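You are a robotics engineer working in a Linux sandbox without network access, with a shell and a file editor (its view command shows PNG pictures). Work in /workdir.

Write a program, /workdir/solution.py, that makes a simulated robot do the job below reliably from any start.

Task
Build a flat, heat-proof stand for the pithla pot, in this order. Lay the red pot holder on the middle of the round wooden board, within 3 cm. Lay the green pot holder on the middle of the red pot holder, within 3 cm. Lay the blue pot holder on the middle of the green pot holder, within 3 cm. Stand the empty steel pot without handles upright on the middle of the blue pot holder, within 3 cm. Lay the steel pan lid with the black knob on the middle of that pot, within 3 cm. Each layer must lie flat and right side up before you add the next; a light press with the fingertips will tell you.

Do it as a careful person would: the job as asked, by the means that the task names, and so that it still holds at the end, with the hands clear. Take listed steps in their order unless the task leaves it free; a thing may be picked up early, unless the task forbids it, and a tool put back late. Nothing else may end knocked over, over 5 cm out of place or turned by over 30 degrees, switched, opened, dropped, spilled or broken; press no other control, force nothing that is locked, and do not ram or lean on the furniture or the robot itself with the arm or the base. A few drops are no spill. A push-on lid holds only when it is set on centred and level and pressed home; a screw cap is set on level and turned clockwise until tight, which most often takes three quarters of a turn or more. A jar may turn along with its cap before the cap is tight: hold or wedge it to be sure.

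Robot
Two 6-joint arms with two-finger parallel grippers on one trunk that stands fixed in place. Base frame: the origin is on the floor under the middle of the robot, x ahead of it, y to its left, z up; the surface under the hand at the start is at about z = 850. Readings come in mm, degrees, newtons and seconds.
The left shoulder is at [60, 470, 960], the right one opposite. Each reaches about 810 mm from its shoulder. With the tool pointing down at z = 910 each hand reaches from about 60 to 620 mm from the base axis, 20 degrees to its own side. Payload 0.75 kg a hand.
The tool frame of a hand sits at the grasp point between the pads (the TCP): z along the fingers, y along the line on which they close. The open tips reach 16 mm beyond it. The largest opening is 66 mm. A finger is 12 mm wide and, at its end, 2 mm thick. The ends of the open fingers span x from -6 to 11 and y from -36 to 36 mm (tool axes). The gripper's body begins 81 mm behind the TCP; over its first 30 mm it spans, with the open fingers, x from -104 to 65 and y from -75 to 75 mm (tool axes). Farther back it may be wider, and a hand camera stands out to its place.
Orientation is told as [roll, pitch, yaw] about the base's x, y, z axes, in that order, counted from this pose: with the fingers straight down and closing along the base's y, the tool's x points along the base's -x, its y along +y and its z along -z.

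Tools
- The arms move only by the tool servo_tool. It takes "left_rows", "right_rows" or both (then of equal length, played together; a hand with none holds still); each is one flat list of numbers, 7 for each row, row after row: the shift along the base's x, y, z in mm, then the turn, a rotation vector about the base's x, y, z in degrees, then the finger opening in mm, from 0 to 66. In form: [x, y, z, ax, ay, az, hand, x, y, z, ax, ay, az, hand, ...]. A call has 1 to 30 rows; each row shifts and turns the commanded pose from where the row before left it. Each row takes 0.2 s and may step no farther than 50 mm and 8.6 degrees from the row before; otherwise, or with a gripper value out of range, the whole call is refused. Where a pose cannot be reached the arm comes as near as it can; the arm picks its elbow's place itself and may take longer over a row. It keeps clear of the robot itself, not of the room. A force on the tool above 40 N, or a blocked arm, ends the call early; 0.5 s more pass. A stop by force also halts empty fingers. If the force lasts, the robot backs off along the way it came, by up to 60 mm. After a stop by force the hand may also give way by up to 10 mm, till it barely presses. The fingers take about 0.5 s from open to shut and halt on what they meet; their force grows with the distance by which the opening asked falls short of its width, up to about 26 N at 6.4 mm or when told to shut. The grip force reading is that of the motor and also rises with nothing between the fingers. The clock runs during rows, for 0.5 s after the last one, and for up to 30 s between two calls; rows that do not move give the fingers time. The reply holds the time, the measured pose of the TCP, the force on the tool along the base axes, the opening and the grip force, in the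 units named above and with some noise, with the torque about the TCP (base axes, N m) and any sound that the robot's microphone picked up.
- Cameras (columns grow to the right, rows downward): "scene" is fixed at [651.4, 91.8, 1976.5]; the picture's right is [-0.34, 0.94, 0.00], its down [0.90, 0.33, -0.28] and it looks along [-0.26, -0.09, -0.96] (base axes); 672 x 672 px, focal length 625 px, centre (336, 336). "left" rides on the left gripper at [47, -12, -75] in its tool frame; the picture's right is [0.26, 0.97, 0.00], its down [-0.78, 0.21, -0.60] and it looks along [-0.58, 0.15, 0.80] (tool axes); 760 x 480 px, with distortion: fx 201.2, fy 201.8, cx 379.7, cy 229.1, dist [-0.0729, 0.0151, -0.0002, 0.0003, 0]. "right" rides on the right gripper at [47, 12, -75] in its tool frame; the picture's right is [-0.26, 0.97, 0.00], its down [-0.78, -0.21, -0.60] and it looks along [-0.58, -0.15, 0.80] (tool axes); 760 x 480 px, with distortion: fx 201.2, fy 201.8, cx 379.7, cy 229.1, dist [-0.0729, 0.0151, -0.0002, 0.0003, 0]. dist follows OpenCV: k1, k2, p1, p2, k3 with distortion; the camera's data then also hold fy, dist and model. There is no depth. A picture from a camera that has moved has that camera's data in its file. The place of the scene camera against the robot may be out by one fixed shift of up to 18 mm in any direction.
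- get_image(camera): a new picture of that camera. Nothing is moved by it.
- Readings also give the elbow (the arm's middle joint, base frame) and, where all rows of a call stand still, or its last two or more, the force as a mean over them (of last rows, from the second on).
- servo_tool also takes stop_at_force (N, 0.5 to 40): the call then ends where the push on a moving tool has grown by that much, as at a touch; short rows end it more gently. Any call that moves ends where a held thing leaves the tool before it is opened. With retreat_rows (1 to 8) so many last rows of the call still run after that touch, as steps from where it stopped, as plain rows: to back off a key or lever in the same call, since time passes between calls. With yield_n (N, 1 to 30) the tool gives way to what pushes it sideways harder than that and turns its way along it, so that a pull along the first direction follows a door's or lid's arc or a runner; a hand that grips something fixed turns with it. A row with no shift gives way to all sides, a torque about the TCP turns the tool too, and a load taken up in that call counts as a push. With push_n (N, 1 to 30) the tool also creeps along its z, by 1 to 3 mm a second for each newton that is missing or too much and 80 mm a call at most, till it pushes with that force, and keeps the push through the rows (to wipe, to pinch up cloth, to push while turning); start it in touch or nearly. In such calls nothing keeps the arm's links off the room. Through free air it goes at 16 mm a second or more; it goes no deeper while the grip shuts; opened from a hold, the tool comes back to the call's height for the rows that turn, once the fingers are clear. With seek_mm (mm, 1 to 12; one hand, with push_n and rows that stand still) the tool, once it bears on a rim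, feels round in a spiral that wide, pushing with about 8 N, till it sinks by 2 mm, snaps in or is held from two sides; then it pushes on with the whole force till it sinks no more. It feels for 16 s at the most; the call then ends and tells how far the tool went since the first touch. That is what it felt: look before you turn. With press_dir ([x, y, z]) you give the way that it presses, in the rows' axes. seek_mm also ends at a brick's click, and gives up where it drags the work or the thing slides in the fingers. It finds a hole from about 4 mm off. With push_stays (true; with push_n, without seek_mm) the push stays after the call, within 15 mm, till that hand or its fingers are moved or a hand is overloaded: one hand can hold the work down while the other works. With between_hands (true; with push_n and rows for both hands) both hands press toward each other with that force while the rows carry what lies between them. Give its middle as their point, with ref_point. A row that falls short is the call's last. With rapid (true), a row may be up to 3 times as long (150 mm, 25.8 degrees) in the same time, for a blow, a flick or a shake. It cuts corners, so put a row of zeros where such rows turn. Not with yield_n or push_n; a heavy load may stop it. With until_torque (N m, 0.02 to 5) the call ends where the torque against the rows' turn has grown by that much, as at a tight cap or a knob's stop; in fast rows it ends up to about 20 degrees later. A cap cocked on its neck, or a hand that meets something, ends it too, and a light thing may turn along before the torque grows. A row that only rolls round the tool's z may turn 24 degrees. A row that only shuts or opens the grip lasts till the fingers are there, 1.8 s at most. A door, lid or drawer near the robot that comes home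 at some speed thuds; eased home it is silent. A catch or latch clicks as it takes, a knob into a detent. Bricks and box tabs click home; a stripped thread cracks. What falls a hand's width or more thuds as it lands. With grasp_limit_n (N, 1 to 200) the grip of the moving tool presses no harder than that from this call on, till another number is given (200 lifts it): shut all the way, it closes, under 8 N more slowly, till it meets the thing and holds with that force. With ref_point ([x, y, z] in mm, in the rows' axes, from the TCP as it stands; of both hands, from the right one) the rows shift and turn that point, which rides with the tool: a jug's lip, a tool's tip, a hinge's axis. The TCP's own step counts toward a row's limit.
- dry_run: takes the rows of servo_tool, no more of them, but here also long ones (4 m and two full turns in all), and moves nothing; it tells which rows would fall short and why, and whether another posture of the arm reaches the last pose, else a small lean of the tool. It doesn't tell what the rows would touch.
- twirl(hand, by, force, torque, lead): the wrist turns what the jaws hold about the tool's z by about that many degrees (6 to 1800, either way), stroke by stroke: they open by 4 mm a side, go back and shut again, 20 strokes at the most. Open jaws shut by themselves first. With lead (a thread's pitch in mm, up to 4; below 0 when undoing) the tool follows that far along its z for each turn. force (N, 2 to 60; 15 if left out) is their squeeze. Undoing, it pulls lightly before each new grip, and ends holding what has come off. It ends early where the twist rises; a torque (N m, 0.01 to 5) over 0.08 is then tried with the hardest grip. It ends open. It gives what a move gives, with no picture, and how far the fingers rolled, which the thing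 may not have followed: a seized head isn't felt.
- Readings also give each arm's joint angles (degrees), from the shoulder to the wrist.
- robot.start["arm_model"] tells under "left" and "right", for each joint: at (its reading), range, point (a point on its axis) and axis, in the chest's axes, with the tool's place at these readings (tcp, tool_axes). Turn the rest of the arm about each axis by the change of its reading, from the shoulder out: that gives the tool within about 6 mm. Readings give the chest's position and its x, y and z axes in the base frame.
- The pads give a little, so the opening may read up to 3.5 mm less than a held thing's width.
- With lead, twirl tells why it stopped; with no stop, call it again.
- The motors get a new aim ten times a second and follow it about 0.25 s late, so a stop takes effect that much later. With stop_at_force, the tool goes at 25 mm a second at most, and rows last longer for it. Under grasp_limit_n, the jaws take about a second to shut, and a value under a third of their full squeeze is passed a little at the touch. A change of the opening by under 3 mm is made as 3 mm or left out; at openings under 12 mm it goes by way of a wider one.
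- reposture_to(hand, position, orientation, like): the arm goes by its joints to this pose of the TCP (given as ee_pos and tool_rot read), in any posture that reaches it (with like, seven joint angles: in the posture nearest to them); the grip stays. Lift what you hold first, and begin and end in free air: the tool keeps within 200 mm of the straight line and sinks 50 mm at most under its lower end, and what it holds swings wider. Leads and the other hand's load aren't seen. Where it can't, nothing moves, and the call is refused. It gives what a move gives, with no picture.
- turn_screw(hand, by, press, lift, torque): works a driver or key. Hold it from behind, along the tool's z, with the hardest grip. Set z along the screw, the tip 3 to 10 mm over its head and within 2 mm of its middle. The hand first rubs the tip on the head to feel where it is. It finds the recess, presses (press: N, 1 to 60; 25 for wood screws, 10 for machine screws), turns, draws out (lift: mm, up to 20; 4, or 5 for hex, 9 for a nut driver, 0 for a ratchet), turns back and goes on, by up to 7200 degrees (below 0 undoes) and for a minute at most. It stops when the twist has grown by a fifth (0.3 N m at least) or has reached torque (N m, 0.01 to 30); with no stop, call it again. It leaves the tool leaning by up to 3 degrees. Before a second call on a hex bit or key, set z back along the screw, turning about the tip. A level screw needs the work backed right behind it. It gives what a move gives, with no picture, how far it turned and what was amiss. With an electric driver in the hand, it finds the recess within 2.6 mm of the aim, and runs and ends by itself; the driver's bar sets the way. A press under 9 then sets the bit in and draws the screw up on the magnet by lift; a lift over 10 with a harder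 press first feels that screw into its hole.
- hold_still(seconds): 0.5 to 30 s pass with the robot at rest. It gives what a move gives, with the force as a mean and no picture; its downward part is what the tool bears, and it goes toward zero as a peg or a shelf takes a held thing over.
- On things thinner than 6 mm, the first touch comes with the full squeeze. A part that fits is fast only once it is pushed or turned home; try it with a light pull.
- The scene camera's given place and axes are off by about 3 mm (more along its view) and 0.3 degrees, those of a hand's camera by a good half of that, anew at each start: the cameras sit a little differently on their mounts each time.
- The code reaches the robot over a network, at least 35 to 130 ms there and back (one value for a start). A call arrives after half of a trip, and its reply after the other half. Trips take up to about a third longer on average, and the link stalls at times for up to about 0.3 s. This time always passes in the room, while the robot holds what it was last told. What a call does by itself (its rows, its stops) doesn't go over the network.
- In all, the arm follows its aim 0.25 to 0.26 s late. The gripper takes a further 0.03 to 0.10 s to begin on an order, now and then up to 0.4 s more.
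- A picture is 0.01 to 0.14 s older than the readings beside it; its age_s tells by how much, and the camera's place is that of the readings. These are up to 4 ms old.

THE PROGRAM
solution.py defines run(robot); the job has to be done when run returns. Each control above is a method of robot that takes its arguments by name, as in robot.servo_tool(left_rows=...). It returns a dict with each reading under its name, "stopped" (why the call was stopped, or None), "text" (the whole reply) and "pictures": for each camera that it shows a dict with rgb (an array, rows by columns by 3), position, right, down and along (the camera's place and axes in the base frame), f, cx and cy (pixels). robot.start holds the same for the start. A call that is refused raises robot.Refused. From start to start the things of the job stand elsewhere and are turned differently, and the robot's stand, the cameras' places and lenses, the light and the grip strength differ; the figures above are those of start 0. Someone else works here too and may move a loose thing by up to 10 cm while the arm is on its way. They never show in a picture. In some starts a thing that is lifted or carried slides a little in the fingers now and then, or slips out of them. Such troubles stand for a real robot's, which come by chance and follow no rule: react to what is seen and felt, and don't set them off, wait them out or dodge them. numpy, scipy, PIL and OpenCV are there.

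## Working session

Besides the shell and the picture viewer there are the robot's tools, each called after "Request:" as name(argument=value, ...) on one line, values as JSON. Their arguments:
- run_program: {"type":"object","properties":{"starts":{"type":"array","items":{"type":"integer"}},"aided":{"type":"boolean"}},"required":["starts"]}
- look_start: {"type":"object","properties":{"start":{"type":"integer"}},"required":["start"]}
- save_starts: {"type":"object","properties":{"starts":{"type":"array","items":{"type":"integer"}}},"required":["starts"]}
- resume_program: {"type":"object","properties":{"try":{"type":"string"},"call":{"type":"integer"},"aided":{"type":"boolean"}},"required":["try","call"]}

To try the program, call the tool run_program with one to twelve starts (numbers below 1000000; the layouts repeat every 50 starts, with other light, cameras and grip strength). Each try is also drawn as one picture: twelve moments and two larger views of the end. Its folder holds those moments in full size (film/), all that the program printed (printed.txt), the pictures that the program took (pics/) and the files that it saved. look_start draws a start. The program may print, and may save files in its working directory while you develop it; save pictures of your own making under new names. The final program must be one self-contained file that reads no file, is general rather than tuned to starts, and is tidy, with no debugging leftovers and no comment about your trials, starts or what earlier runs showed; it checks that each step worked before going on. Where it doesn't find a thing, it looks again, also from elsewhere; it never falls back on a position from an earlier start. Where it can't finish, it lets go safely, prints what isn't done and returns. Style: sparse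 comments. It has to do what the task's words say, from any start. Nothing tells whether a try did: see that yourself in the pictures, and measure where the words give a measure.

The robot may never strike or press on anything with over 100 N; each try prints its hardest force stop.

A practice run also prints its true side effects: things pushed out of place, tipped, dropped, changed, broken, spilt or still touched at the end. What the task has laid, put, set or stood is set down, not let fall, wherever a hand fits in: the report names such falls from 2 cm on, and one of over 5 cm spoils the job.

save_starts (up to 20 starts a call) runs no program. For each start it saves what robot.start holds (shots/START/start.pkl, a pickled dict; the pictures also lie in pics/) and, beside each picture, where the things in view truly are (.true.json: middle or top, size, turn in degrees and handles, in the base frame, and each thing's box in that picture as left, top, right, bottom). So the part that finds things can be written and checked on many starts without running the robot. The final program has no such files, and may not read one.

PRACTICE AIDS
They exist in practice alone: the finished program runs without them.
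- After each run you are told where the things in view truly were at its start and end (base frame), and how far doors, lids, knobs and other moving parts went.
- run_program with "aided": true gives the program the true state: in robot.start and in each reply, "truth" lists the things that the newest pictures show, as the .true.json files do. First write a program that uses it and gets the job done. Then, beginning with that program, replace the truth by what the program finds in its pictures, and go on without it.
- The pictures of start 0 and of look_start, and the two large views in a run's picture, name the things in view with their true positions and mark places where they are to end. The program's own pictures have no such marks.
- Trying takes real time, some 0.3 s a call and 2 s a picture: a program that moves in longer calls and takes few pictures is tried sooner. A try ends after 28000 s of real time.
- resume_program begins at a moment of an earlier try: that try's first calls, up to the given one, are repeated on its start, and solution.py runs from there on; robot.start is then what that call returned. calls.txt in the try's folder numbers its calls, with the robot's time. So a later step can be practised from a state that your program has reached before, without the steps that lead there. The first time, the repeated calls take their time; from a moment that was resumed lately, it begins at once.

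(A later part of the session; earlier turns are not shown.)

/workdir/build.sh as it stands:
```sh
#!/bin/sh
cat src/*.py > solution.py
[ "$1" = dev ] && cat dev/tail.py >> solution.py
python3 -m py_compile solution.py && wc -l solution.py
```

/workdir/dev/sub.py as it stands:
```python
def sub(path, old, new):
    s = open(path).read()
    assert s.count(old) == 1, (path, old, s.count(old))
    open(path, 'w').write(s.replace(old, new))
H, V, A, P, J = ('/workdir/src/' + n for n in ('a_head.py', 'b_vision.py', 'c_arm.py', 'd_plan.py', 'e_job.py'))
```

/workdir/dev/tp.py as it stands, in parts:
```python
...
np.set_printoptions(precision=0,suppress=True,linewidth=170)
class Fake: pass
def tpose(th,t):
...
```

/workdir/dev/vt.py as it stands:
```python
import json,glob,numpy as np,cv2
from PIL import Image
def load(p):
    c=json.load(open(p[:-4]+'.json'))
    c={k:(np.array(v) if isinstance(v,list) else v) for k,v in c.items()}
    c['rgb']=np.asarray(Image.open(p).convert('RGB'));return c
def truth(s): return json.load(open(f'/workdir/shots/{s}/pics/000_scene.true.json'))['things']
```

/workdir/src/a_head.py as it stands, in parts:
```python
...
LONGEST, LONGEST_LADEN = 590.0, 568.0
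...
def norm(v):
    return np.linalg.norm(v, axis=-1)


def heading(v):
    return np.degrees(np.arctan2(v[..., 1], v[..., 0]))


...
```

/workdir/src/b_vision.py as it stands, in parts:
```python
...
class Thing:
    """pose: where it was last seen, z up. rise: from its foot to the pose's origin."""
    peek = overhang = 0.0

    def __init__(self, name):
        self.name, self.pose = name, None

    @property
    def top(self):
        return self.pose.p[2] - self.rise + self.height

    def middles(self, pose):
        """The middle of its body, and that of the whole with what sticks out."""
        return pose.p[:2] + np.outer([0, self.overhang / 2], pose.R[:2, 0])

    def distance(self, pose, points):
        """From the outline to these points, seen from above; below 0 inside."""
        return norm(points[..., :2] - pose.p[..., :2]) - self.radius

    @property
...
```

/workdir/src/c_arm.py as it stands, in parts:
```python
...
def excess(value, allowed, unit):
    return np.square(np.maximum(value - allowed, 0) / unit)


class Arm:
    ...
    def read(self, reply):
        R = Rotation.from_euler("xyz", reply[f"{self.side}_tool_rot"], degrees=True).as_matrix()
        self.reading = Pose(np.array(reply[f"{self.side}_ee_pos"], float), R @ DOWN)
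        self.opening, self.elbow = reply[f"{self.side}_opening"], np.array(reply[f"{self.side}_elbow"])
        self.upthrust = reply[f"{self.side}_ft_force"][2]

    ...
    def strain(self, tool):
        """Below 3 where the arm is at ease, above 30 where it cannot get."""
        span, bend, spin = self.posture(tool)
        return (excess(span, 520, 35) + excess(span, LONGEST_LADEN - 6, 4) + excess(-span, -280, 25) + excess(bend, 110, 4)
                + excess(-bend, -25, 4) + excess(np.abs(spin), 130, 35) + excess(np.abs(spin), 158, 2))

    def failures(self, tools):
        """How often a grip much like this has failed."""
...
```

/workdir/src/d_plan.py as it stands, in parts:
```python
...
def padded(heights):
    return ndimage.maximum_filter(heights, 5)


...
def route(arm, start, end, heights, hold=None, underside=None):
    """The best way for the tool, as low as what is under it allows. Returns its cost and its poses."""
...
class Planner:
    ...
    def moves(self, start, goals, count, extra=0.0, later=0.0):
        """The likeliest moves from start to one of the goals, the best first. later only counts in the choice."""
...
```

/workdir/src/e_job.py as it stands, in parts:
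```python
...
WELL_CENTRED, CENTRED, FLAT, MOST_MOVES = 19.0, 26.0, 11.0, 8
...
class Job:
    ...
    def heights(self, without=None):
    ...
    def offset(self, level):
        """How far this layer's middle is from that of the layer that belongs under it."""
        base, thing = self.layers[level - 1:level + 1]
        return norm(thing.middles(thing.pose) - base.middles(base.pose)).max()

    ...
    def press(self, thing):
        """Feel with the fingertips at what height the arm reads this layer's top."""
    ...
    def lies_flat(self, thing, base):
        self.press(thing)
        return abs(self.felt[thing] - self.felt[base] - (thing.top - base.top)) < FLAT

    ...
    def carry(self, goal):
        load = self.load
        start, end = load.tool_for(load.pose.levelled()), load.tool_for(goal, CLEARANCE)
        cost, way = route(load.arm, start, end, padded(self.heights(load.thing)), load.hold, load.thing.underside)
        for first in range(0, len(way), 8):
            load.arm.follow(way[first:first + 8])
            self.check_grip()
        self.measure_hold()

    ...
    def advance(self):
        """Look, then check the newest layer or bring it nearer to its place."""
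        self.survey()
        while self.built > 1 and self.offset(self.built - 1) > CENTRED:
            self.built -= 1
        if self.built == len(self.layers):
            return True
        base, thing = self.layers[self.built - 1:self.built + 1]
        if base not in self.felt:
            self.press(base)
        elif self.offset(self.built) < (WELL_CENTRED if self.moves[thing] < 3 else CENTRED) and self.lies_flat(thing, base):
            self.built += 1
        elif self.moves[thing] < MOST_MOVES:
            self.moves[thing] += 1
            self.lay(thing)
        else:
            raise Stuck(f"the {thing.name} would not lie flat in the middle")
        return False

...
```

```bash
cd /workdir && cat src/*.py > /tmp/s.py && awk 'length>120 {print FILENAME": "FNR": "length}' src/*.py; python3 -m pyflakes /tmp/s.py 2>&1 | head; python3 - <<'E'
import ast,re,collections
s=open('/tmp/s.py').read();t=ast.parse(s)
names=set()
for n in ast.walk(t):
    if isinstance(n,(ast.FunctionDef,ast.ClassDef)): names.add(n.name)
    if isinstance(n,ast.Name) and isinstance(n.ctx,ast.Store): names.add(n.id)
    if isinstance(n,ast.Attribute) and isinstance(n.ctx,ast.Store): names.add(n.attr)
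print([n for n in names if len(re.findall(r'\b'+n+r'\b',s))<2])
for f in ast.walk(t):
    if isinstance(f,ast.FunctionDef):
        st={n.id for n in ast.walk(f) if isinstance(n,ast.Name) and isinstance(n.ctx,ast.Store)}|{a.arg for a in f.args.args}
        ld={n.id for n in ast.walk(f) if isinstance(n,ast.Name) and isinstance(n.ctx,ast.Load)}
        u=st-ld-{'_','self'}
        if u: print(f.name,u)
E
```

```text
src/c_arm.py: 61: 123
src/e_job.py: 319: 124
python3.13: No module named pyflakes
['__matmul__', 'yaw', '__getitem__', 'run']
press_spot {'R'}
carry {'cost'}
```

```bash
cd /workdir/dev && python3 - <<'E'
from sub import *
sub(H, '''    @property
    def yaw(self):
        return float(heading(self.R[:, 0]))

''', '')
sub(A, '''        return (excess(span, 520, 35) + excess(span, LONGEST_LADEN - 6, 4) + excess(-span, -280, 25) + excess(bend, 110, 4)
                + excess(-bend, -25, 4) + excess(np.abs(spin), 130, 35) + excess(np.abs(spin), 158, 2))
''', '''        return (excess(span, 520, 35) + excess(span, LONGEST_LADEN - 6, 4) + excess(-span, -280, 25)
                + excess(bend, 110, 4) + excess(-bend, -25, 4)
                + excess(np.abs(spin), 130, 35) + excess(np.abs(spin), 158, 2))
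''')
sub(J, '''        cost, way = route(load.arm, start, end, padded(self.heights(load.thing)), load.hold, load.thing.underside)
''', '''        _, way = route(load.arm, start, end, padded(self.heights(load.thing)), load.hold, load.thing.underside)
''')
sub(J, '''        base, thing = self.layers[self.built - 1:self.built + 1]
        if base not in self.felt:
            self.press(base)
        elif self.offset(self.built) < (WELL_CENTRED if self.moves[thing] < 3 else CENTRED) and self.lies_flat(thing, base):
''', '''        base, thing = self.layers[self.built - 1:self.built + 1]
        tolerance = WELL_CENTRED if self.moves[thing] < 3 else CENTRED
        if base not in self.felt:
            self.press(base)
        elif self.offset(self.built) < tolerance and self.lies_flat(thing, base):
''')
s=open('tail.py').read()
s=s.replace("_S = {", "Pose.yaw = property(lambda s: float(heading(s.R[:, 0])))\n_S = {",1);open('tail.py','w').write(s)
s=open('tp.py').read()
s=s.replace("class Fake", "Pose.yaw = property(lambda s: float(heading(s.R[:, 0])))\nclass Fake",1);open('tp.py','w').write(s)
E
cd .. && cat > dev/chk.py <<'E'
"""End offsets from a pasted run report are read by eye; this lists per-run troubles, peak forces and press steps."""
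import re,glob,sys,numpy as np
for f in sorted(sum([glob.glob(f'/workdir/runs/{p}*/log.txt') for p in sys.argv[1:]],[])):
    t=open(f).read()
    F=[np.linalg.norm(np.array(m.split(),float)) for m in re.findall(r' f \[(.*?)\]',t)]
    felt=[float(x) for x in re.findall(r'felt (\S+)',t)]
    off=re.findall(r'off \[(.*?)\]',t)[-1]
    print(f.split('/')[-2],f'maxF {max(F):.0f}','felt',np.diff(felt).round(0),'off',off,'troubles',t.count('TROUBLE lay')+t.count('TROUBLE press'))
E
python3 dev/chk.py 017; ./build.sh dev
```

```text
017_start21 maxF 28 felt [10. 11. 10. 88. 40.] off  6.2 11.7  5.  11.   6.1 troubles 0
017_start23 maxF 28 felt [10. 10. 10. 85. 42.] off  6.3 13.2  4.7 12.6  0.9 troubles 0
017_start26 maxF 30 felt [10. 10. 11. 86. 40.] off  9.5 11.9  1.9  8.7  5.1 troubles 0
017_start27 maxF 32 felt [10. 10. 11. 87. 40.] off  6.1  7.8  3.4 11.3  6.8 troubles 0
017_start28 maxF 32 felt [10. 10. 10. 85. 51. -9.] off  6.2  9.2 10.8 11.6  6.5 troubles 0
017_start29 maxF 29 felt [11. 10. 10. 86. 41.] off  8.4 11.  10.2 10.3  2.6 troubles 0
017_start30 maxF 26 felt [10. 10. 10. 85. 42.] off 10.4 10.8  7.5  8.6  3.6 troubles 0
017_start32 maxF 30 felt [10. 11. 10. 87. 41.] off  6.6  5.1  5.3 10.7  8.5 troubles 0
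017_start33 maxF 34 felt [10. 10. 10. 89. 39.] off  6.8 12.   5.8  8.2  1.2 troubles 0
017_start34 maxF 28 felt [10. 11. 10. 86. 42.] off  5.9 13.9 11.9  8.3  3.1 troubles 1
017_start36 maxF 31 felt [10. 10. 10. 87. 40.] off  6.3  9.4  8.9 11.   4.6 troubles 0
017_start39 maxF 28 felt [10. 11.  9. 88. 40.] off  8.3  7.3  7.   9.1 12.1 troubles 1
1169 solution.py
```

```bash
cd /workdir && grep -n -A24 "PRESS pan" runs/017_start28/log.txt | cut -c1-190 | head -32; grep -B32 -m1 "PRESS pan" runs/017_start28/log.txt | cut -c1-170
```

```text
432:PRESS pan lid
433-  [295] l p [ 380.3   76.  1107.1] lead [ 2.  -0.3 -4.4] [ 0.1 -1.2  0.3] op 12.2 f [-14.1  18.1 -12.4] [593.6 106.6  -2.1] 
434-SIGHT pan lid
435-  [296] PIC 52 left truth [404.0, 49.0, 1011.0] yaw -92.0 tilt 3 z [984.0, 1038.0]
436-  => sight bias [-4.3  1.9 -0.9] twist [-0.1 -3.2 -3.9]
437-  [297] l p [ 394.8   61.2 1069.7] lead [ 1.4 -0.4 -7. ] [ 0.7 -0.7  0.4] op 12.2 f [ 0.7 -0.2  6.4] [588.9 100.2  -2.1] 
438-  [298] l p [ 395.8   59.7 1063.1] lead [ 1.6 -0.5 -3.4] [ 0.3 -1.1  0.4] op 12.2 f [-7.5  8.  -2.4] [588.9 100.   -2.1] 
439-  [299] l p [ 396.7   58.7 1060.3] lead [ 1.9 -1.1 -3.5] [ 0.3 -1.1  0.4] op 12.2 f [-15.4  20.6 -11. ] [588.7  99.6  -2.1] 
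440-  [300] l p [ 398.5   56.5 1057.3] lead [ 1.3 -0.5 -3.5] [ 0.3 -1.1  0.4] op 12.2 f [-17.6  21.1 -10.9] [589.6  99.6  -2.1] 
441-  [301] l p [ 399.4   55.2 1055.4] lead [ 1.6 -0.8 -4.6] [ 0.4 -1.   0.4] op 12.2 f [-5.4  6.  -0.7] [589.7  99.3  -2.1] 
442-  [302] l p [ 400.1   54.3 1061. ] lead [ 0.9  0.1 -2.8] [ 0.5 -0.9  0.4] op 12.2 f [-18.6  22.2 -12.3] [592.8 101.   -2.1] 
443-  [303] l p [ 383.9   69.6 1078.2] lead [-2.   6.6 18.9] [-1.3 -2.4  0.3] op 12.2 f [ 0.4 -2.5 -7.3] [592.6 106.   -2.2] 
444-  => press pan l felt 1055.4 top 1030
445-LAY pan lid
446-  [304] l p [ 125.   244.9 1077.1] lead [-0.7  3.2 -6.2] [-0.1 -1.2 -0.1] op 12.2 f [  4.5 -12.3   4.4] [401.6  96.6  -2. ] 
447-CHOOSE pan lid
448-  => choose pan l left cost 2 lean 35 camx -0.2 stack [404.1  46.9 992.5]
449-TAKE pan lid
450-  [305] l p [ 395.2   90.5 1105.7] lead [ 1.7  0.1 -9.1] [ 0.4 -1.1  0.7] op 66.1 f [ 0.3 -1.7  7.2] [522.3  70.7  34.9] 
451-SIGHT pan lid
452-  [306] PIC 53 left truth [404.0, 49.0, 1011.0] yaw -92.0 tilt 3 z [984.0, 1038.0]
453-  => sight bias [-2.3  1.8  1.6] twist [ 0.1 -4.5 -4. ]
454-  [307] l p [ 398.9   75.6 1069.4] lead [ 1.3 -1.7 -8.9] [ 0.6 -1.   0.8] op 66.1 f [ 1.4 -0.9  6.5] [513.6  65.2  34.5] 
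455-SIGHT pan lid
456-  [308] PIC 54 left truth [404.0, 49.0, 1011.0] yaw -92.0 tilt 3 z [984.0, 1038.0]
--
497:PRESS pan lid
498-  [335] l p [ 378.2   73.8 1106.6] lead [ 1.6 -0.1 -3.9] [ 0.2 -1.2  0.3] op 11.8 f [-15.3  19.6 -12.7] [593.3 106.3  -2.5] 
499-SIGHT pan lid
500-  [336] PIC 61 left truth [399.0, 49.0, 1011.0] yaw -90.0 tilt 3 z [984.0, 1038.0]
501-  => sight bias [-3.9  2.  -0.7] twist [-0.2 -3.2 -4. ]
502-  [337] l p [ 392.8   58.3 1071.4] lead [ 0.5  0.1 -8.4] [ 1.  -0.7  0.2] op 11.8 f [ 2.5 -2.   6.7] [590.  100.5  -2.8] 
  => measure_hold hold [22.1 -0.3 34.5] lean [-0.3  0.2  0. ] pose [591.2 288.7 883. ] op 30.8
  [273] PIC 48 scene truth [590.0, 288.0, 902.0] yaw -90.0 tilt 1 z [880.0, 923.0]
CARRY
  [274] l p [ 496.7  153.7 1097.6] lead [-4.6  2.  24.6] [-0.7 -3.6  0.6] op 30.8 f [  2.8  -1.4 -10. ] [537.7  68.2  26.6] 
  [275] l p [ 394.4   48.3 1127.2] lead [ 0.5 -0.7  0.3] [ 0.1 -1.3  0.9] op 30.8 f [-12.3  15.1 -13.1] [540.5  66.7   6.7] 
MEASURE_HOLD
  [276] PIC 49 left truth [396.0, 47.0, 1107.0] yaw -92.0 tilt 2 z [1082.0, 1131.0]
  => measure_hold hold [22.1 -0.3 34.5] lean [-1.  -2.2  0. ] pose [ 400.6   48.9 1088.9] op 30.8
ALIGN
  [277] l p [ 397.1   44.9 1063.9] lead [ 2.9  0.  -4.7] [ 0.2 -0.9  0.9] op 30.8 f [ 0.5 -1.5  4. ] [513.9  57.4   7.3] 
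  [278] PIC 50 scene truth [399.0, 45.0, 1043.0] yaw -92.0 tilt 1 z [1020.0, 1066.0]
  => align bias [1.1 0.1 2.5]
SET_DOWN
  [279] l p [ 402.8   47.8 1049.6] lead [ 2.7  0.6 -5.4] [ 0.3 -0.7  0.9] op 30.8 f [-0.9 -0.3  2.2] [508.1  55.1   8.5] 
  [280] l p [ 402.8   48.6 1046.4] lead [ 2.6  0.1 -4.8] [ 0.  -0.9  0.7] op 30.8 f [ 1.4 -1.8  5.7] [506.9  54.9   8.2] 
  [281] l p [ 402.9   48.5 1043.8] lead [ 2.5  0.  -4.7] [ 0.2 -0.9  0.8] op 30.8 f [ 0.6 -2.5  5.4] [505.4  54.3   8.4] 
  [282] l p [ 402.4   49.1 1039.4] lead [ 2.9 -0.6 -2.9] [-0.  -1.   0.8] op 30.8 f [ 1.2 -3.8  4.8] [503.3  53.8   8.5] 
  [283] l p [ 402.5   48.9 1037.8] lead [ 2.9 -0.8 -3.8] [ 0.1 -0.9  0.8] op 30.8 f [-2.5  1.2  3.1] [502.3  53.3   8.5] 
  [284] l p [ 403.4   48.3 1036.5] lead [ 2.1 -0.5 -5.1] [ 0.2 -0.8  0.8] op 30.8 f [ 0.8 -1.7  4.8] [501.9  52.9   8.6] 
  [285] l p [ 403.5   48.8 1033.8] lead [ 1.6 -1.  -4.9] [ 0.2 -0.9  0.8] op 30.8 f [ 1.1 -2.2  6.1] [500.7  52.5   8.7] 
  [286] l p [ 403.3   48.  1031.7] lead [ 1.4 -0.4 -5.4] [ 0.4 -0.9  0.6] op 30.8 f [ 2.7 -3.8  6.8] [499.4  51.8   8.5] 
  [287] l p [ 404.    47.3 1031.6] lead [ 0.4  0.5 -7.8] [ 0.7 -0.7  0.6] op 30.8 f [ 3.6 -3.3  9.1] [499.1  51.4   8.6] 
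  [288] l p [ 404.6   46.2 1031.4] lead [ -0.2   1.6 -10.1] [ 1.1 -0.4  0.6] op 30.8 f [  8.9 -10.2  13.3] [498.4  50.7   8.7] 
  [289] l p [ 403.1   48.3 1031.7] lead [ 1.3 -0.5 -1.5] [ 0.4 -0.9  0.6] op 30.8 f [-5.9  6.7 -4.4] [499.1  51.8   8.5] 
  [290] l p [ 402.3   48.6 1031.5] lead [ 0.8 -0.3  0.2] [ 0.2 -0.7  0.6] op 30.8 f [-3.4  3.4 -1.2] [499.3  52.3   9.8] 
LET_GO
  [291] l p [ 401.9   48.7 1031.4] lead [ 1.2 -0.4  0.3] [ 0.2 -0.8  0.7] op 65.7 f [-4.7  6.5 -3. ] [499.4  52.4   9.9] 
  [292] l p [ 384.3   80.2 1076.9] lead [-1.   3.5 12.2] [-0.6 -1.8  0.5] op 65.7 f [ 7.8 -8.6 -0.9] [499.4  60.7  11.2] 
SURVEY
  [293] l p [ 116.7  248.  1070.6] lead [ 2.2  1.9 -3.1] [-0.1 -1.1  0.3] op 65.7 f [  1.5 -10.3   2.4] [391.5  94.8  -3.1] 
  [294] PIC 51 scene truth [404.0, 49.0, 1011.0] yaw -92.0 tilt 3 z [984.0, 1038.0]
  => survey rou[414.8  39.9 861. ]0 red[420.4  40.1 878. ]165 gre[415.1  47.7 888.5]-122 blu[414.1  52.9 899. ]-152 ste[404.1  46.9 991.5]1 pan[402.4  47.4 992.5]-3 off [
PRESS pan lid
```

Request:
run_program(starts=[50,51,52,53,54,55,56,57,60,62,63,64], aided=true)

```text
start 50: the program ran to its end; ended at 334 s after 312 calls; force stops 0; side effects: none; picture: runs/020_start50/film.png
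truly, at the start (base frame, mm): pot holder middle [316.0, 346.0, 856.0], turned -11.0 degrees; round rolling board middle [370.0, 70.0, 861.0], turned -90.0 degrees; pot holder middle [316.0, -174.0, 856.0], turned -103.0 degrees; pot holder middle [332.0, -438.0, 856.0], turned -95.0 degrees; small steel pot middle [566.0, -174.0, 894.0], turned -108.0 degrees; steel pan lid middle [590.0, 290.0, 870.0], turned -90.0 degrees; chopped coriander bowl middle [655.0, -390.0, 868.0], turned -90.0 degrees; top brown cabinet drawer middle [521.0, 100.0, 728.0], slid to 0.0 (shut 0.0, open 575.0)
truly, at the end (base frame, mm): pot holder middle [371.0, 75.0, 878.0], turned -15.0 degrees; round rolling board middle [370.0, 70.0, 861.0], turned -90.0 degrees; pot holder middle [365.0, 61.0, 888.0], turned 147.0 degrees; pot holder middle [367.0, 57.0, 899.0], turned -180.0 degrees; small steel pot middle [367.0, 60.0, 947.0], turned -108.0 degrees; steel pan lid middle [368.0, 60.0, 1011.0], turned -102.0 degrees
truly, parts that move: top brown cabinet drawer slides from 0 (shut) to 575 (open) mm: 0 at the start, 0 to 0 on the way, 0 at the end
[19] choose red p left cost 1 lean 0 camx -1.0 stack [374.2  68.1 878. ]
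[80] choose green right cost 8 lean 0 camx 1.0 stack [378.3  76.6 888.5]
[144] choose blue  right cost 7 lean 15 camx -1.0 stack [374.3  76.  899. ]
[210] choose steel right cost 4 lean 20 camx 0.9 stack [372.2  70.1 991.5]
[258] choose pan l left cost 4 lean 20 camx -0.8 stack [373.7  63.7 992.5]
Done: each layer lies flat on the middle of the one below.

start 51: the program ran to its end; ended at 489 s after 473 calls; force stops 0; side effects: none; picture: runs/020_start51/film.png
truly, at the start (base frame, mm): pot holder middle [318.0, 433.0, 856.0], turned -165.0 degrees; round rolling board middle [370.0, 170.0, 861.0], turned -90.0 degrees; pot holder middle [376.0, -73.0, 856.0], turned 170.0 degrees; pot holder middle [360.0, -352.0, 856.0], turned -1.0 degrees; small steel pot middle [602.0, -148.0, 894.0], turned -83.0 degrees; steel pan lid middle [590.0, 390.0, 870.0], turned -90.0 degrees; top brown cabinet drawer middle [521.0, 200.0, 728.0], slid to 0.0 (shut 0.0, open 575.0)
truly, at the end (base frame, mm): pot holder middle [365.0, 166.0, 878.0], turned 164.0 degrees; round rolling board middle [370.0, 170.0, 861.0], turned -90.0 degrees; pot holder middle [372.0, 187.0, 888.0], turned 41.0 degrees; pot holder middle [379.0, 185.0, 899.0], turned 11.0 degrees; small steel pot middle [372.0, 183.0, 947.0], turned -84.0 degrees; steel pan lid middle [372.0, 184.0, 1011.0], turned -89.0 degrees; chopped green chilli bowl middle [340.0, -540.0, 868.0], turned -90.0 degrees
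truly, parts that move: top brown cabinet drawer slides from 0 (shut) to 575 (open) mm: 0 at the start, 0 to 0 on the way, 0 at the end; second brown cabinet drawer slides from 0 (shut) to 575 (open) mm: 0 at the start, 0 to 0 on the way, 0 at the end
[17] choose red p left cost 1 lean 0 camx -1.0 stack [370.1 173.7 878. ]
[78] choose green right cost 11 lean 0 camx -1.0 relay [360. -80. 856.]
[124] choose green left cost 4 lean 0 camx 1.0 stack [372.7 176.6 888.5]
[185] choose blue  right cost 10 lean 0 camx -1.0 relay [360. -80. 856.]
[231] choose blue  left cost 4 lean 0 camx 1.0 stack [367.2 175.7 899. ]
[302] choose steel right cost 9 lean 12 camx 0.5 relay [320. -40. 938.]
[344] choose steel left cost 1 lean 12 camx 0.9 stack [374.3 181.  991.5]
[402] choose pan l left cost 3 lean 20 camx -0.9 stack [371.4 181.1 992.5]
Trying again: the left arm was stopped: stopped in row 5 (left hand): the held thing left the tool; the commanded pose is now the measured one
[419] choose pan l left cost 3 lean 20 camx -0.9 stack [371.4 181.1 992.5]
Done: each layer lies flat on the middle of the one below.

start 52: the program ran to its end; ended at 338 s after 325 calls; force stops 0; side effects: none; picture: runs/020_start52/film.png
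truly, at the start (base frame, mm): pot holder middle [336.0, 391.0, 856.0], turned -11.0 degrees; round rolling board middle [370.0, 70.0, 861.0], turned -90.0 degrees; pot holder middle [325.0, -176.0, 856.0], turned -96.0 degrees; pot holder middle [312.0, -397.0, 856.0], turned -90.0 degrees; small steel pot middle [598.0, -125.0, 894.0], turned 175.0 degrees; steel pan lid middle [590.0, 290.0, 870.0], turned -90.0 degrees; top brown cabinet drawer middle [521.0, 100.0, 728.0], slid to 0.0 (shut 0.0, open 575.0)
truly, at the end (base frame, mm): pot holder middle [364.0, 81.0, 878.0], turned -15.0 degrees; round rolling board middle [367.0, 72.0, 861.0], turned -88.0 degrees; pot holder middle [367.0, 70.0, 888.0], turned 150.0 degrees; pot holder middle [367.0, 65.0, 899.0], turned -180.0 degrees; small steel pot middle [365.0, 65.0, 947.0], turned -170.0 degrees; steel pan lid middle [362.0, 69.0, 1011.0], turned -91.0 degrees
truly, parts that move: top brown cabinet drawer slides from 0 (shut) to 575 (open) mm: 0 at the start, 0 to 0 on the way, 0 at the end
[22] choose red p left cost 0 lean 0 camx -1.0 stack [365.6  56.9 878. ]
[90] choose green right cost 5 lean 0 camx 1.0 stack [365.4  68.8 888.5]
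[153] choose blue  right cost 6 lean 0 camx -1.0 stack [363.2  73.8 899. ]
[218] choose steel right cost 4 lean 20 camx 0.7 stack [363.   67.3 991.5]
[271] choose pan l left cost 3 lean 20 camx -0.7 stack [364.2  59.2 992.5]
Done: each layer lies flat on the middle of the one below.

start 53: the program ran to its end; ended at 392 s after 378 calls; force stops 0; side effects: none; picture: runs/020_start53/film.png
truly, at the start (base frame, mm): pot holder middle [353.0, 475.0, 856.0], turned -178.0 degrees; round rolling board middle [370.0, 220.0, 861.0], turned -90.0 degrees; pot holder middle [308.0, -28.0, 856.0], turned 87.0 degrees; pot holder middle [419.0, -305.0, 856.0], turned 4.0 degrees; small steel pot middle [617.0, 96.0, 894.0], turned -2.0 degrees; steel pan lid middle [590.0, 440.0, 870.0], turned -90.0 degrees
truly, at the end (base frame, mm): pot holder middle [372.0, 207.0, 878.0], turned -177.0 degrees; round rolling board middle [371.0, 214.0, 861.0], turned -87.0 degrees; pot holder middle [352.0, 215.0, 889.0], turned 93.0 degrees; pot holder middle [354.0, 211.0, 899.0], turned 122.0 degrees; small steel pot middle [357.0, 214.0, 947.0], turned 2.0 degrees; steel pan lid middle [358.0, 215.0, 1011.0], turned -88.0 degrees; chopped green chilli bowl middle [340.0, -490.0, 868.0], turned -90.0 degrees
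truly, parts that move: top brown cabinet drawer slides from 0 (shut) to 575 (open) mm: 0 at the start, 0 to 0 on the way, 0 at the end
[19] choose red p left cost 1 lean 0 camx -1.0 stack [368.7 215.8 878. ]
Trying again: the red pot holder is not where it was
[27] choose red p left cost 1 lean 0 camx -1.0 stack [368.6 215.9 878. ]
[90] choose green left cost 3 lean 0 camx -1.0 stack [372.2 210.1 888.5]
[149] choose blue  right cost 7 lean 0 camx -1.0 relay [320. -20. 856.]
[196] choose blue  left cost 2 lean 0 camx -1.0 stack [358.9 211.2 899. ]
[259] choose steel left cost 10 lean 30 camx 0.5 stack [355.4 206.5 991.5]
[323] choose pan l left cost 2 lean 20 camx -0.9 stack [357.7 204.5 992.5]
Done: each layer lies flat on the middle of the one below.

start 54: the program ran to its end; ended at 677 s after 666 calls; force stops 1, the hardest at 40 N; side effects: none; picture: runs/020_start54/film.png
truly, at the start (base frame, mm): pot holder middle [330.0, 421.0, 856.0], turned -18.0 degrees; round rolling board middle [370.0, 120.0, 861.0], turned -90.0 degrees; pot holder middle [350.0, -120.0, 856.0], turned -90.0 degrees; pot holder middle [321.0, -364.0, 856.0], turned -179.0 degrees; small steel pot middle [639.0, -176.0, 894.0], turned 28.0 degrees; steel pan lid middle [590.0, 340.0, 870.0], turned -90.0 degrees; top brown cabinet drawer middle [521.0, 150.0, 728.0], slid to 0.0 (shut 0.0, open 575.0)
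truly, at the end (base frame, mm): pot holder middle [379.0, 167.0, 878.0], turned -15.0 degrees; round rolling board middle [367.0, 122.0, 861.0], turned -88.0 degrees; pot holder middle [396.0, 256.0, 887.0], turned 12.0 degrees; pot holder middle [402.0, 255.0, 898.0], turned 150.0 degrees; small steel pot middle [369.0, 82.0, 925.0], turned 11.0 degrees; steel pan lid middle [590.0, 340.0, 870.0], turned -90.0 degrees; chopped green chilli bowl middle [340.0, -590.0, 868.0], turned -90.0 degrees
truly, parts that move: top brown cabinet drawer slides from 0 (shut) to 575 (open) mm: 0 at the start, 0 to 0 on the way, 0 at the end; second brown cabinet drawer slides from 0 (shut) to 575 (open) mm: 0 at the start, 0 to 0 on the way, 0 at the end
[17] choose red p left cost 1 lean 0 camx 1.0 stack [363.4 125.1 878. ]
Trying again: the left arm was stopped: stopped in row 7 (left hand): the held thing left the tool; the commanded pose is now the measured one
[44] choose red p left cost 1 lean 0 camx -1.0 stack [363.4 125.1 878. ]
[106] choose green right cost 12 lean 0 camx -1.0 relay [ 300. -120.  856.]
[148] choose green left cost 6 lean 0 camx -1.0 stack [363.7 125.  888.5]
[208] choose blue  right cost 9 lean 15 camx 1.0 stack [367.  132.8 899. ]
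[279] choose steel right cost 11 lean 20 camx 0.5 relay [320. -80. 938.]
[321] choose steel left cost 2 lean 12 camx 0.9 stack [365.5 129.9 991.5]
[392] choose steel left cost 0 lean 12 camx -0.5 stack [365.5 129.9 991.5]
Trying again: the steel pot is not where it was
[433] choose steel left cost 0 lean 12 camx -0.3 stack [365.5 129.9 991.5]
Trying again: the steel pot has been moved
[475] choose steel left cost 0 lean 12 camx 0.0 stack [365.5 129.9 991.5]
Trying again: the steel pot is not where it was
[517] choose steel left cost 0 lean 12 camx 0.3 stack [365.5 129.9 991.5]
[596] choose steel left cost 0 lean 12 camx 1.0 stack [365.5 129.9 991.5]
Trying again: the steel pot is not in the fingers
[613] choose steel left cost 1 lean 12 camx 0.3 stack [396.7 294.7 948.5]
Trying again: the left arm was stopped: stopped in row 1 (left hand): the force on the tool passed its limit at 40 N (the readings are from after the stop); the commanded pose is now the measured one
Stopped: the steel pot would not lie flat in the middle. Not in place: steel pot, pan lid.

start 55: the program ran to its end; ended at 472 s after 425 calls; force stops 0; side effects: none; picture: runs/020_start55/film.png
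truly, at the start (base frame, mm): pot holder middle [336.0, 423.0, 856.0], turned -19.0 degrees; round rolling board middle [370.0, 120.0, 861.0], turned -90.0 degrees; pot holder middle [350.0, -120.0, 856.0], turned -90.0 degrees; pot holder middle [370.0, -386.0, 856.0], turned 93.0 degrees; small steel pot middle [623.0, -179.0, 894.0], turned -115.0 degrees; steel pan lid middle [590.0, 340.0, 870.0], turned -90.0 degrees
truly, at the end (base frame, mm): pot holder middle [366.0, 126.0, 878.0], turned -19.0 degrees; round rolling board middle [370.0, 120.0, 861.0], turned -90.0 degrees; pot holder middle [362.0, 124.0, 888.0], turned 27.0 degrees; pot holder middle [361.0, 121.0, 899.0], turned 61.0 degrees; small steel pot middle [363.0, 110.0, 947.0], turned -106.0 degrees; steel pan lid middle [359.0, 112.0, 1010.0], turned -92.0 degrees
truly, parts that move: top brown cabinet drawer slides from 0 (shut) to 575 (open) mm: 0 at the start, 0 to 0 on the way, 0 at the end; second brown cabinet drawer slides from 0 (shut) to 575 (open) mm: 0 at the start, 0 to 0 on the way, 0 at the end; pot cupboard drawer slides from 0 (shut) to 575 (open) mm: 0 at the start, 0 to 0 on the way, 0 at the end
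[20] choose red p left cost 0 lean 0 camx -1.0 stack [376.2 115.  878. ]
Trying again: the red pot holder is not where it was
[28] choose red p left cost 1 lean 0 camx -1.0 stack [376.1 115.  878. ]
[90] choose green right cost 16 lean 0 camx 1.0 relay [ 360. -140.  856.]
[135] choose green left cost 8 lean 15 camx 1.0 stack [380.6 115.3 888.5]
[199] choose blue  right cost 15 lean 0 camx 1.0 relay [ 360. -140.  856.]
[249] choose blue  left cost 8 lean 15 camx 1.0 stack [382.1 122.7 899. ]
[316] choose steel right cost 10 lean 30 camx 0.7 stack [371.7 117.9 991.5]
[367] choose pan l left cost 2 lean 20 camx -0.8 stack [368.9 109.4 992.5]
Done: each layer lies flat on the middle of the one below.

start 56: the program ran to its end; ended at 391 s after 366 calls; force stops 0; side effects: none; picture: runs/020_start56/film.png
truly, at the start (base frame, mm): pot holder middle [313.0, 393.0, 856.0], turned -82.0 degrees; round rolling board middle [370.0, 120.0, 861.0], turned -90.0 degrees; pot holder middle [350.0, -120.0, 856.0], turned -90.0 degrees; pot holder middle [350.0, -340.0, 856.0], turned -90.0 degrees; small steel pot middle [605.0, -55.0, 894.0], turned -84.0 degrees; steel pan lid middle [590.0, 340.0, 870.0], turned -90.0 degrees; top brown cabinet drawer middle [521.0, 150.0, 728.0], slid to 0.0 (shut 0.0, open 575.0)
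truly, at the end (base frame, mm): pot holder middle [377.0, 131.0, 878.0], turned -63.0 degrees; round rolling board middle [370.0, 120.0, 861.0], turned -90.0 degrees; pot holder middle [370.0, 133.0, 888.0], turned 14.0 degrees; pot holder middle [371.0, 121.0, 899.0], turned 135.0 degrees; small steel pot middle [370.0, 117.0, 947.0], turned -64.0 degrees; steel pan lid middle [367.0, 120.0, 1011.0], turned -91.0 degrees; chopped green chilli bowl middle [340.0, -590.0, 868.0], turned -90.0 degrees
truly, parts that move: top brown cabinet drawer slides from 0 (shut) to 575 (open) mm: 0 at the start, 0 to 0 on the way, 0 at the end; second brown cabinet drawer slides from 0 (shut) to 575 (open) mm: 0 at the start, 0 to 0 on the way, 0 at the end
[17] choose red p left cost 1 lean 0 camx -1.0 stack [356.9 123.1 878. ]
Trying again: the red pot holder is not where it was
[25] choose red p left cost 1 lean 0 camx -1.0 stack [356.9 123.2 878. ]
[87] choose green right cost 16 lean 0 camx 1.0 relay [ 340. -120.  856.]
[130] choose green left cost 7 lean 15 camx 1.0 stack [360.7 126.8 888.5]
[196] choose blue  right cost 11 lean 15 camx -1.0 stack [367.7 136.3 899. ]
[265] choose steel right cost 12 lean 30 camx 0.7 stack [366.1 131.  991.5]
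[317] choose pan l left cost 2 lean 20 camx -0.8 stack [362.1 121.9 992.5]
Done: each layer lies flat on the middle of the one below.

start 57: the program ran to its end; ended at 393 s after 376 calls; force stops 0; side effects: none; picture: runs/020_start57/film.png
truly, at the start (base frame, mm): pot holder middle [319.0, 420.0, 856.0], turned -106.0 degrees; round rolling board middle [370.0, 120.0, 861.0], turned -90.0 degrees; pot holder middle [350.0, -120.0, 856.0], turned -90.0 degrees; pot holder middle [397.0, -379.0, 856.0], turned 89.0 degrees; small steel pot middle [626.0, -157.0, 894.0], turned 113.0 degrees; steel pan lid middle [590.0, 340.0, 870.0], turned -90.0 degrees; chopped coriander bowl middle [655.0, -340.0, 868.0], turned -90.0 degrees
truly, at the end (base frame, mm): pot holder middle [390.0, 132.0, 878.0], turned -60.0 degrees; round rolling board middle [367.0, 124.0, 861.0], turned -87.0 degrees; pot holder middle [384.0, 133.0, 888.0], turned -1.0 degrees; pot holder middle [381.0, 123.0, 899.0], turned 148.0 degrees; small steel pot middle [382.0, 120.0, 947.0], turned 126.0 degrees; steel pan lid middle [379.0, 122.0, 1011.0], turned -90.0 degrees; chopped green chilli bowl middle [340.0, -590.0, 868.0], turned -90.0 degrees
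truly, parts that move: pot cupboard drawer slides from 0 (shut) to 575 (open) mm: 0 at the start, 0 to 0 on the way, 0 at the end
[18] choose red p left cost 1 lean 0 camx -1.0 stack [356.8 113.9 878. ]
Trying again: the left arm was stopped: stopped in row 8 (left hand): the held thing left the tool; the commanded pose is now the measured one
[44] choose red p left cost 1 lean 0 camx -1.0 stack [356.8 113.4 878. ]
[107] choose green right cost 15 lean 0 camx -1.0 relay [ 320. -140.  856.]
[149] choose green left cost 7 lean 15 camx -1.0 stack [372.4 116.4 888.5]
[213] choose blue  right cost 13 lean 15 camx 1.0 stack [380.9 129.2 899. ]
[282] choose steel right cost 11 lean 30 camx 0.7 stack [377.3 126.7 991.5]
[324] choose pan l left cost 3 lean 20 camx -0.8 stack [374.6 116.8 992.5]
Done: each layer lies flat on the middle of the one below.

start 60: the program ran to its end; ended at 353 s after 310 calls; force stops 0; side effects: none; picture: runs/020_start60/film.png
truly, at the start (base frame, mm): pot holder middle [312.0, 328.0, 856.0], turned -171.0 degrees; round rolling board middle [370.0, 20.0, 861.0], turned -90.0 degrees; pot holder middle [350.0, -220.0, 856.0], turned -90.0 degrees; pot holder middle [403.0, -430.0, 856.0], turned -87.0 degrees; small steel pot middle [593.0, -135.0, 894.0], turned -8.0 degrees; steel pan lid middle [590.0, 240.0, 870.0], turned -90.0 degrees; top brown cabinet drawer middle [521.0, 50.0, 728.0], slid to 0.0 (shut 0.0, open 575.0)
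truly, at the end (base frame, mm): pot holder middle [360.0, 24.0, 878.0], turned 89.0 degrees; round rolling board middle [370.0, 20.0, 861.0], turned -90.0 degrees; pot holder middle [366.0, 18.0, 888.0], turned 178.0 degrees; pot holder middle [362.0, 23.0, 899.0], turned 118.0 degrees; small steel pot middle [363.0, 22.0, 947.0], turned -6.0 degrees; steel pan lid middle [366.0, 24.0, 1011.0], turned -103.0 degrees
truly, parts that move: top brown cabinet drawer slides from 0 (shut) to 575 (open) mm: 0 at the start, 0 to 0 on the way, 0 at the end
[21] choose red p left cost 1 lean 0 camx -1.0 stack [374.7  28.1 878. ]
[88] choose green right cost 4 lean 0 camx -1.0 stack [368.7  35.5 888.5]
[145] choose blue  right cost 3 lean 0 camx -1.0 stack [372.1  32.7 899. ]
[207] choose steel right cost 4 lean 20 camx 0.5 stack [364.7  34.1 991.5]
[257] choose pan l left cost 4 lean 35 camx -0.7 stack [365.1  28.  992.5]
Done: each layer lies flat on the middle of the one below.

start 62: the program ran to its end; ended at 480 s after 463 calls; force stops 0; side effects: none; picture: runs/020_start62/film.png
truly, at the start (base frame, mm): pot holder middle [314.0, 480.0, 856.0], turned -103.0 degrees; round rolling board middle [370.0, 120.0, 861.0], turned -90.0 degrees; pot holder middle [350.0, -120.0, 856.0], turned -90.0 degrees; pot holder middle [403.0, -422.0, 856.0], turned 94.0 degrees; small steel pot middle [571.0, -163.0, 894.0], turned -156.0 degrees; steel pan lid middle [590.0, 340.0, 870.0], turned -90.0 degrees; chopped coriander bowl middle [655.0, -340.0, 868.0], turned -90.0 degrees
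truly, at the end (base frame, mm): pot holder middle [366.0, 137.0, 878.0], turned -56.0 degrees; round rolling board middle [370.0, 120.0, 861.0], turned -90.0 degrees; pot holder middle [360.0, 135.0, 888.0], turned 9.0 degrees; pot holder middle [363.0, 133.0, 899.0], turned 35.0 degrees; small steel pot middle [361.0, 135.0, 947.0], turned -161.0 degrees; steel pan lid middle [358.0, 137.0, 1011.0], turned -93.0 degrees; chopped green chilli bowl middle [340.0, -590.0, 868.0], turned -90.0 degrees
truly, parts that move: top brown cabinet drawer slides from 0 (shut) to 575 (open) mm: 0 at the start, 0 to 0 on the way, 0 at the end
[18] choose red p left cost 1 lean 0 camx -1.0 stack [353.3 118.1 878. ]
[79] choose green right cost 15 lean 0 camx -1.0 relay [ 320. -140.  856.]
[120] choose green left cost 7 lean 15 camx -1.0 stack [357.4 122.1 888.5]
[189] choose blue  right cost 14 lean 0 camx 1.0 relay [ 340. -140.  856.]
[238] choose blue  left cost 7 lean 15 camx 1.0 stack [356.9 124.8 899. ]
[302] choose steel right cost 10 lean 12 camx 0.7 relay [ 320. -120.  938.]
[343] choose steel left cost 5 lean 20 camx 0.9 stack [350.5 132.1 991.5]
[405] choose pan l left cost 2 lean 20 camx -0.9 stack [350.4 135.  992.5]
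Done: each layer lies flat on the middle of the one below.

start 63: the program ran to its end; ended at 364 s after 323 calls; force stops 0; side effects: none; picture: runs/020_start63/film.png
truly, at the start (base frame, mm): pot holder middle [327.0, 417.0, 856.0], turned -168.0 degrees; round rolling board middle [370.0, 120.0, 861.0], turned -90.0 degrees; pot holder middle [319.0, -121.0, 856.0], turned -6.0 degrees; pot holder middle [403.0, -359.0, 856.0], turned 5.0 degrees; small steel pot middle [583.0, -79.0, 894.0], turned 95.0 degrees; steel pan lid middle [590.0, 340.0, 870.0], turned -90.0 degrees; top brown cabinet drawer middle [521.0, 150.0, 728.0], slid to 0.0 (shut 0.0, open 575.0)
truly, at the end (base frame, mm): pot holder middle [360.0, 117.0, 878.0], turned 153.0 degrees; round rolling board middle [370.0, 120.0, 861.0], turned -90.0 degrees; pot holder middle [365.0, 125.0, 888.0], turned 0.0 degrees; pot holder middle [363.0, 111.0, 899.0], turned 149.0 degrees; small steel pot middle [362.0, 110.0, 947.0], turned 95.0 degrees; steel pan lid middle [363.0, 105.0, 1011.0], turned -88.0 degrees; chopped green chilli bowl middle [340.0, -590.0, 868.0], turned -90.0 degrees
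truly, parts that move: top brown cabinet drawer slides from 0 (shut) to 575 (open) mm: 0 at the start, 0 to 0 on the way, 0 at the end; second brown cabinet drawer slides from 0 (shut) to 575 (open) mm: 0 at the start, 0 to 0 on the way, 0 at the end; pot cupboard drawer slides from 0 (shut) to 575 (open) mm: 0 at the start, 0 to 0 on the way, 0 at the end
[21] choose red p left cost 1 lean 0 camx -1.0 stack [372.7 133.4 878. ]
[81] choose green left cost 7 lean 15 camx -1.0 stack [368.9 123.7 888.5]
[145] choose blue  right cost 10 lean 15 camx 1.0 stack [367.6 132.7 899. ]
[215] choose steel right cost 11 lean 30 camx 0.9 stack [365.9 125.5 991.5]
[270] choose pan l left cost 2 lean 20 camx -0.8 stack [363.9 117.  992.5]
Done: each layer lies flat on the middle of the one below.

start 64: the program ran to its end; ended at 411 s after 401 calls; force stops 0; side effects: none; picture: runs/020_start64/film.png
truly, at the start (base frame, mm): pot holder middle [379.0, 368.0, 856.0], turned -98.0 degrees; round rolling board middle [420.0, 120.0, 861.0], turned -90.0 degrees; pot holder middle [400.0, -138.0, 856.0], turned -168.0 degrees; pot holder middle [390.0, -380.0, 856.0], turned -180.0 degrees; small steel pot middle [617.0, -186.0, 894.0], turned -5.0 degrees; steel pan lid middle [640.0, 340.0, 870.0], turned -90.0 degrees; top brown cabinet drawer middle [571.0, 150.0, 728.0], slid to 0.0 (shut 0.0, open 575.0)
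truly, at the end (base frame, mm): pot holder middle [416.0, 135.0, 878.0], turned -30.0 degrees; round rolling board middle [419.0, 121.0, 861.0], turned -90.0 degrees; pot holder middle [414.0, 130.0, 888.0], turned 145.0 degrees; pot holder middle [420.0, 140.0, 899.0], turned 27.0 degrees; small steel pot middle [421.0, 137.0, 947.0], turned 105.0 degrees; steel pan lid middle [417.0, 140.0, 1011.0], turned -107.0 degrees
truly, parts that move: top brown cabinet drawer slides from 0 (shut) to 575 (open) mm: 0 at the start, 0 to 0 on the way, 0 at the end; second brown cabinet drawer slides from 0 (shut) to 575 (open) mm: 0 at the start, 0 to 0 on the way, 0 at the end; big burner knob turns from 0 (shut) to 170 (open) degrees: 0 at the start, 0 to 0 on the way, 0 at the end
[18] choose red p left cost 1 lean 0 camx -1.0 stack [404.3 115.5 878. ]
[76] choose green right cost 11 lean 15 camx 1.0 stack [404.7 129.  888.5]
[141] choose blue  right cost 16 lean 0 camx -1.0 relay [ 380. -140.  856.]
[190] choose blue  left cost 9 lean 15 camx 1.0 stack [404.6 126.  899. ]
[254] choose steel right cost 18 lean 12 camx 0.5 relay [ 360. -120.  938.]
[293] choose steel left cost 8 lean 20 camx 1.0 stack [406.  136.4 991.5]
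[347] choose pan l left cost 4 lean 20 camx -0.9 stack [408.4 138.  992.5]
Done: each layer lies flat on the middle of the one below.
```

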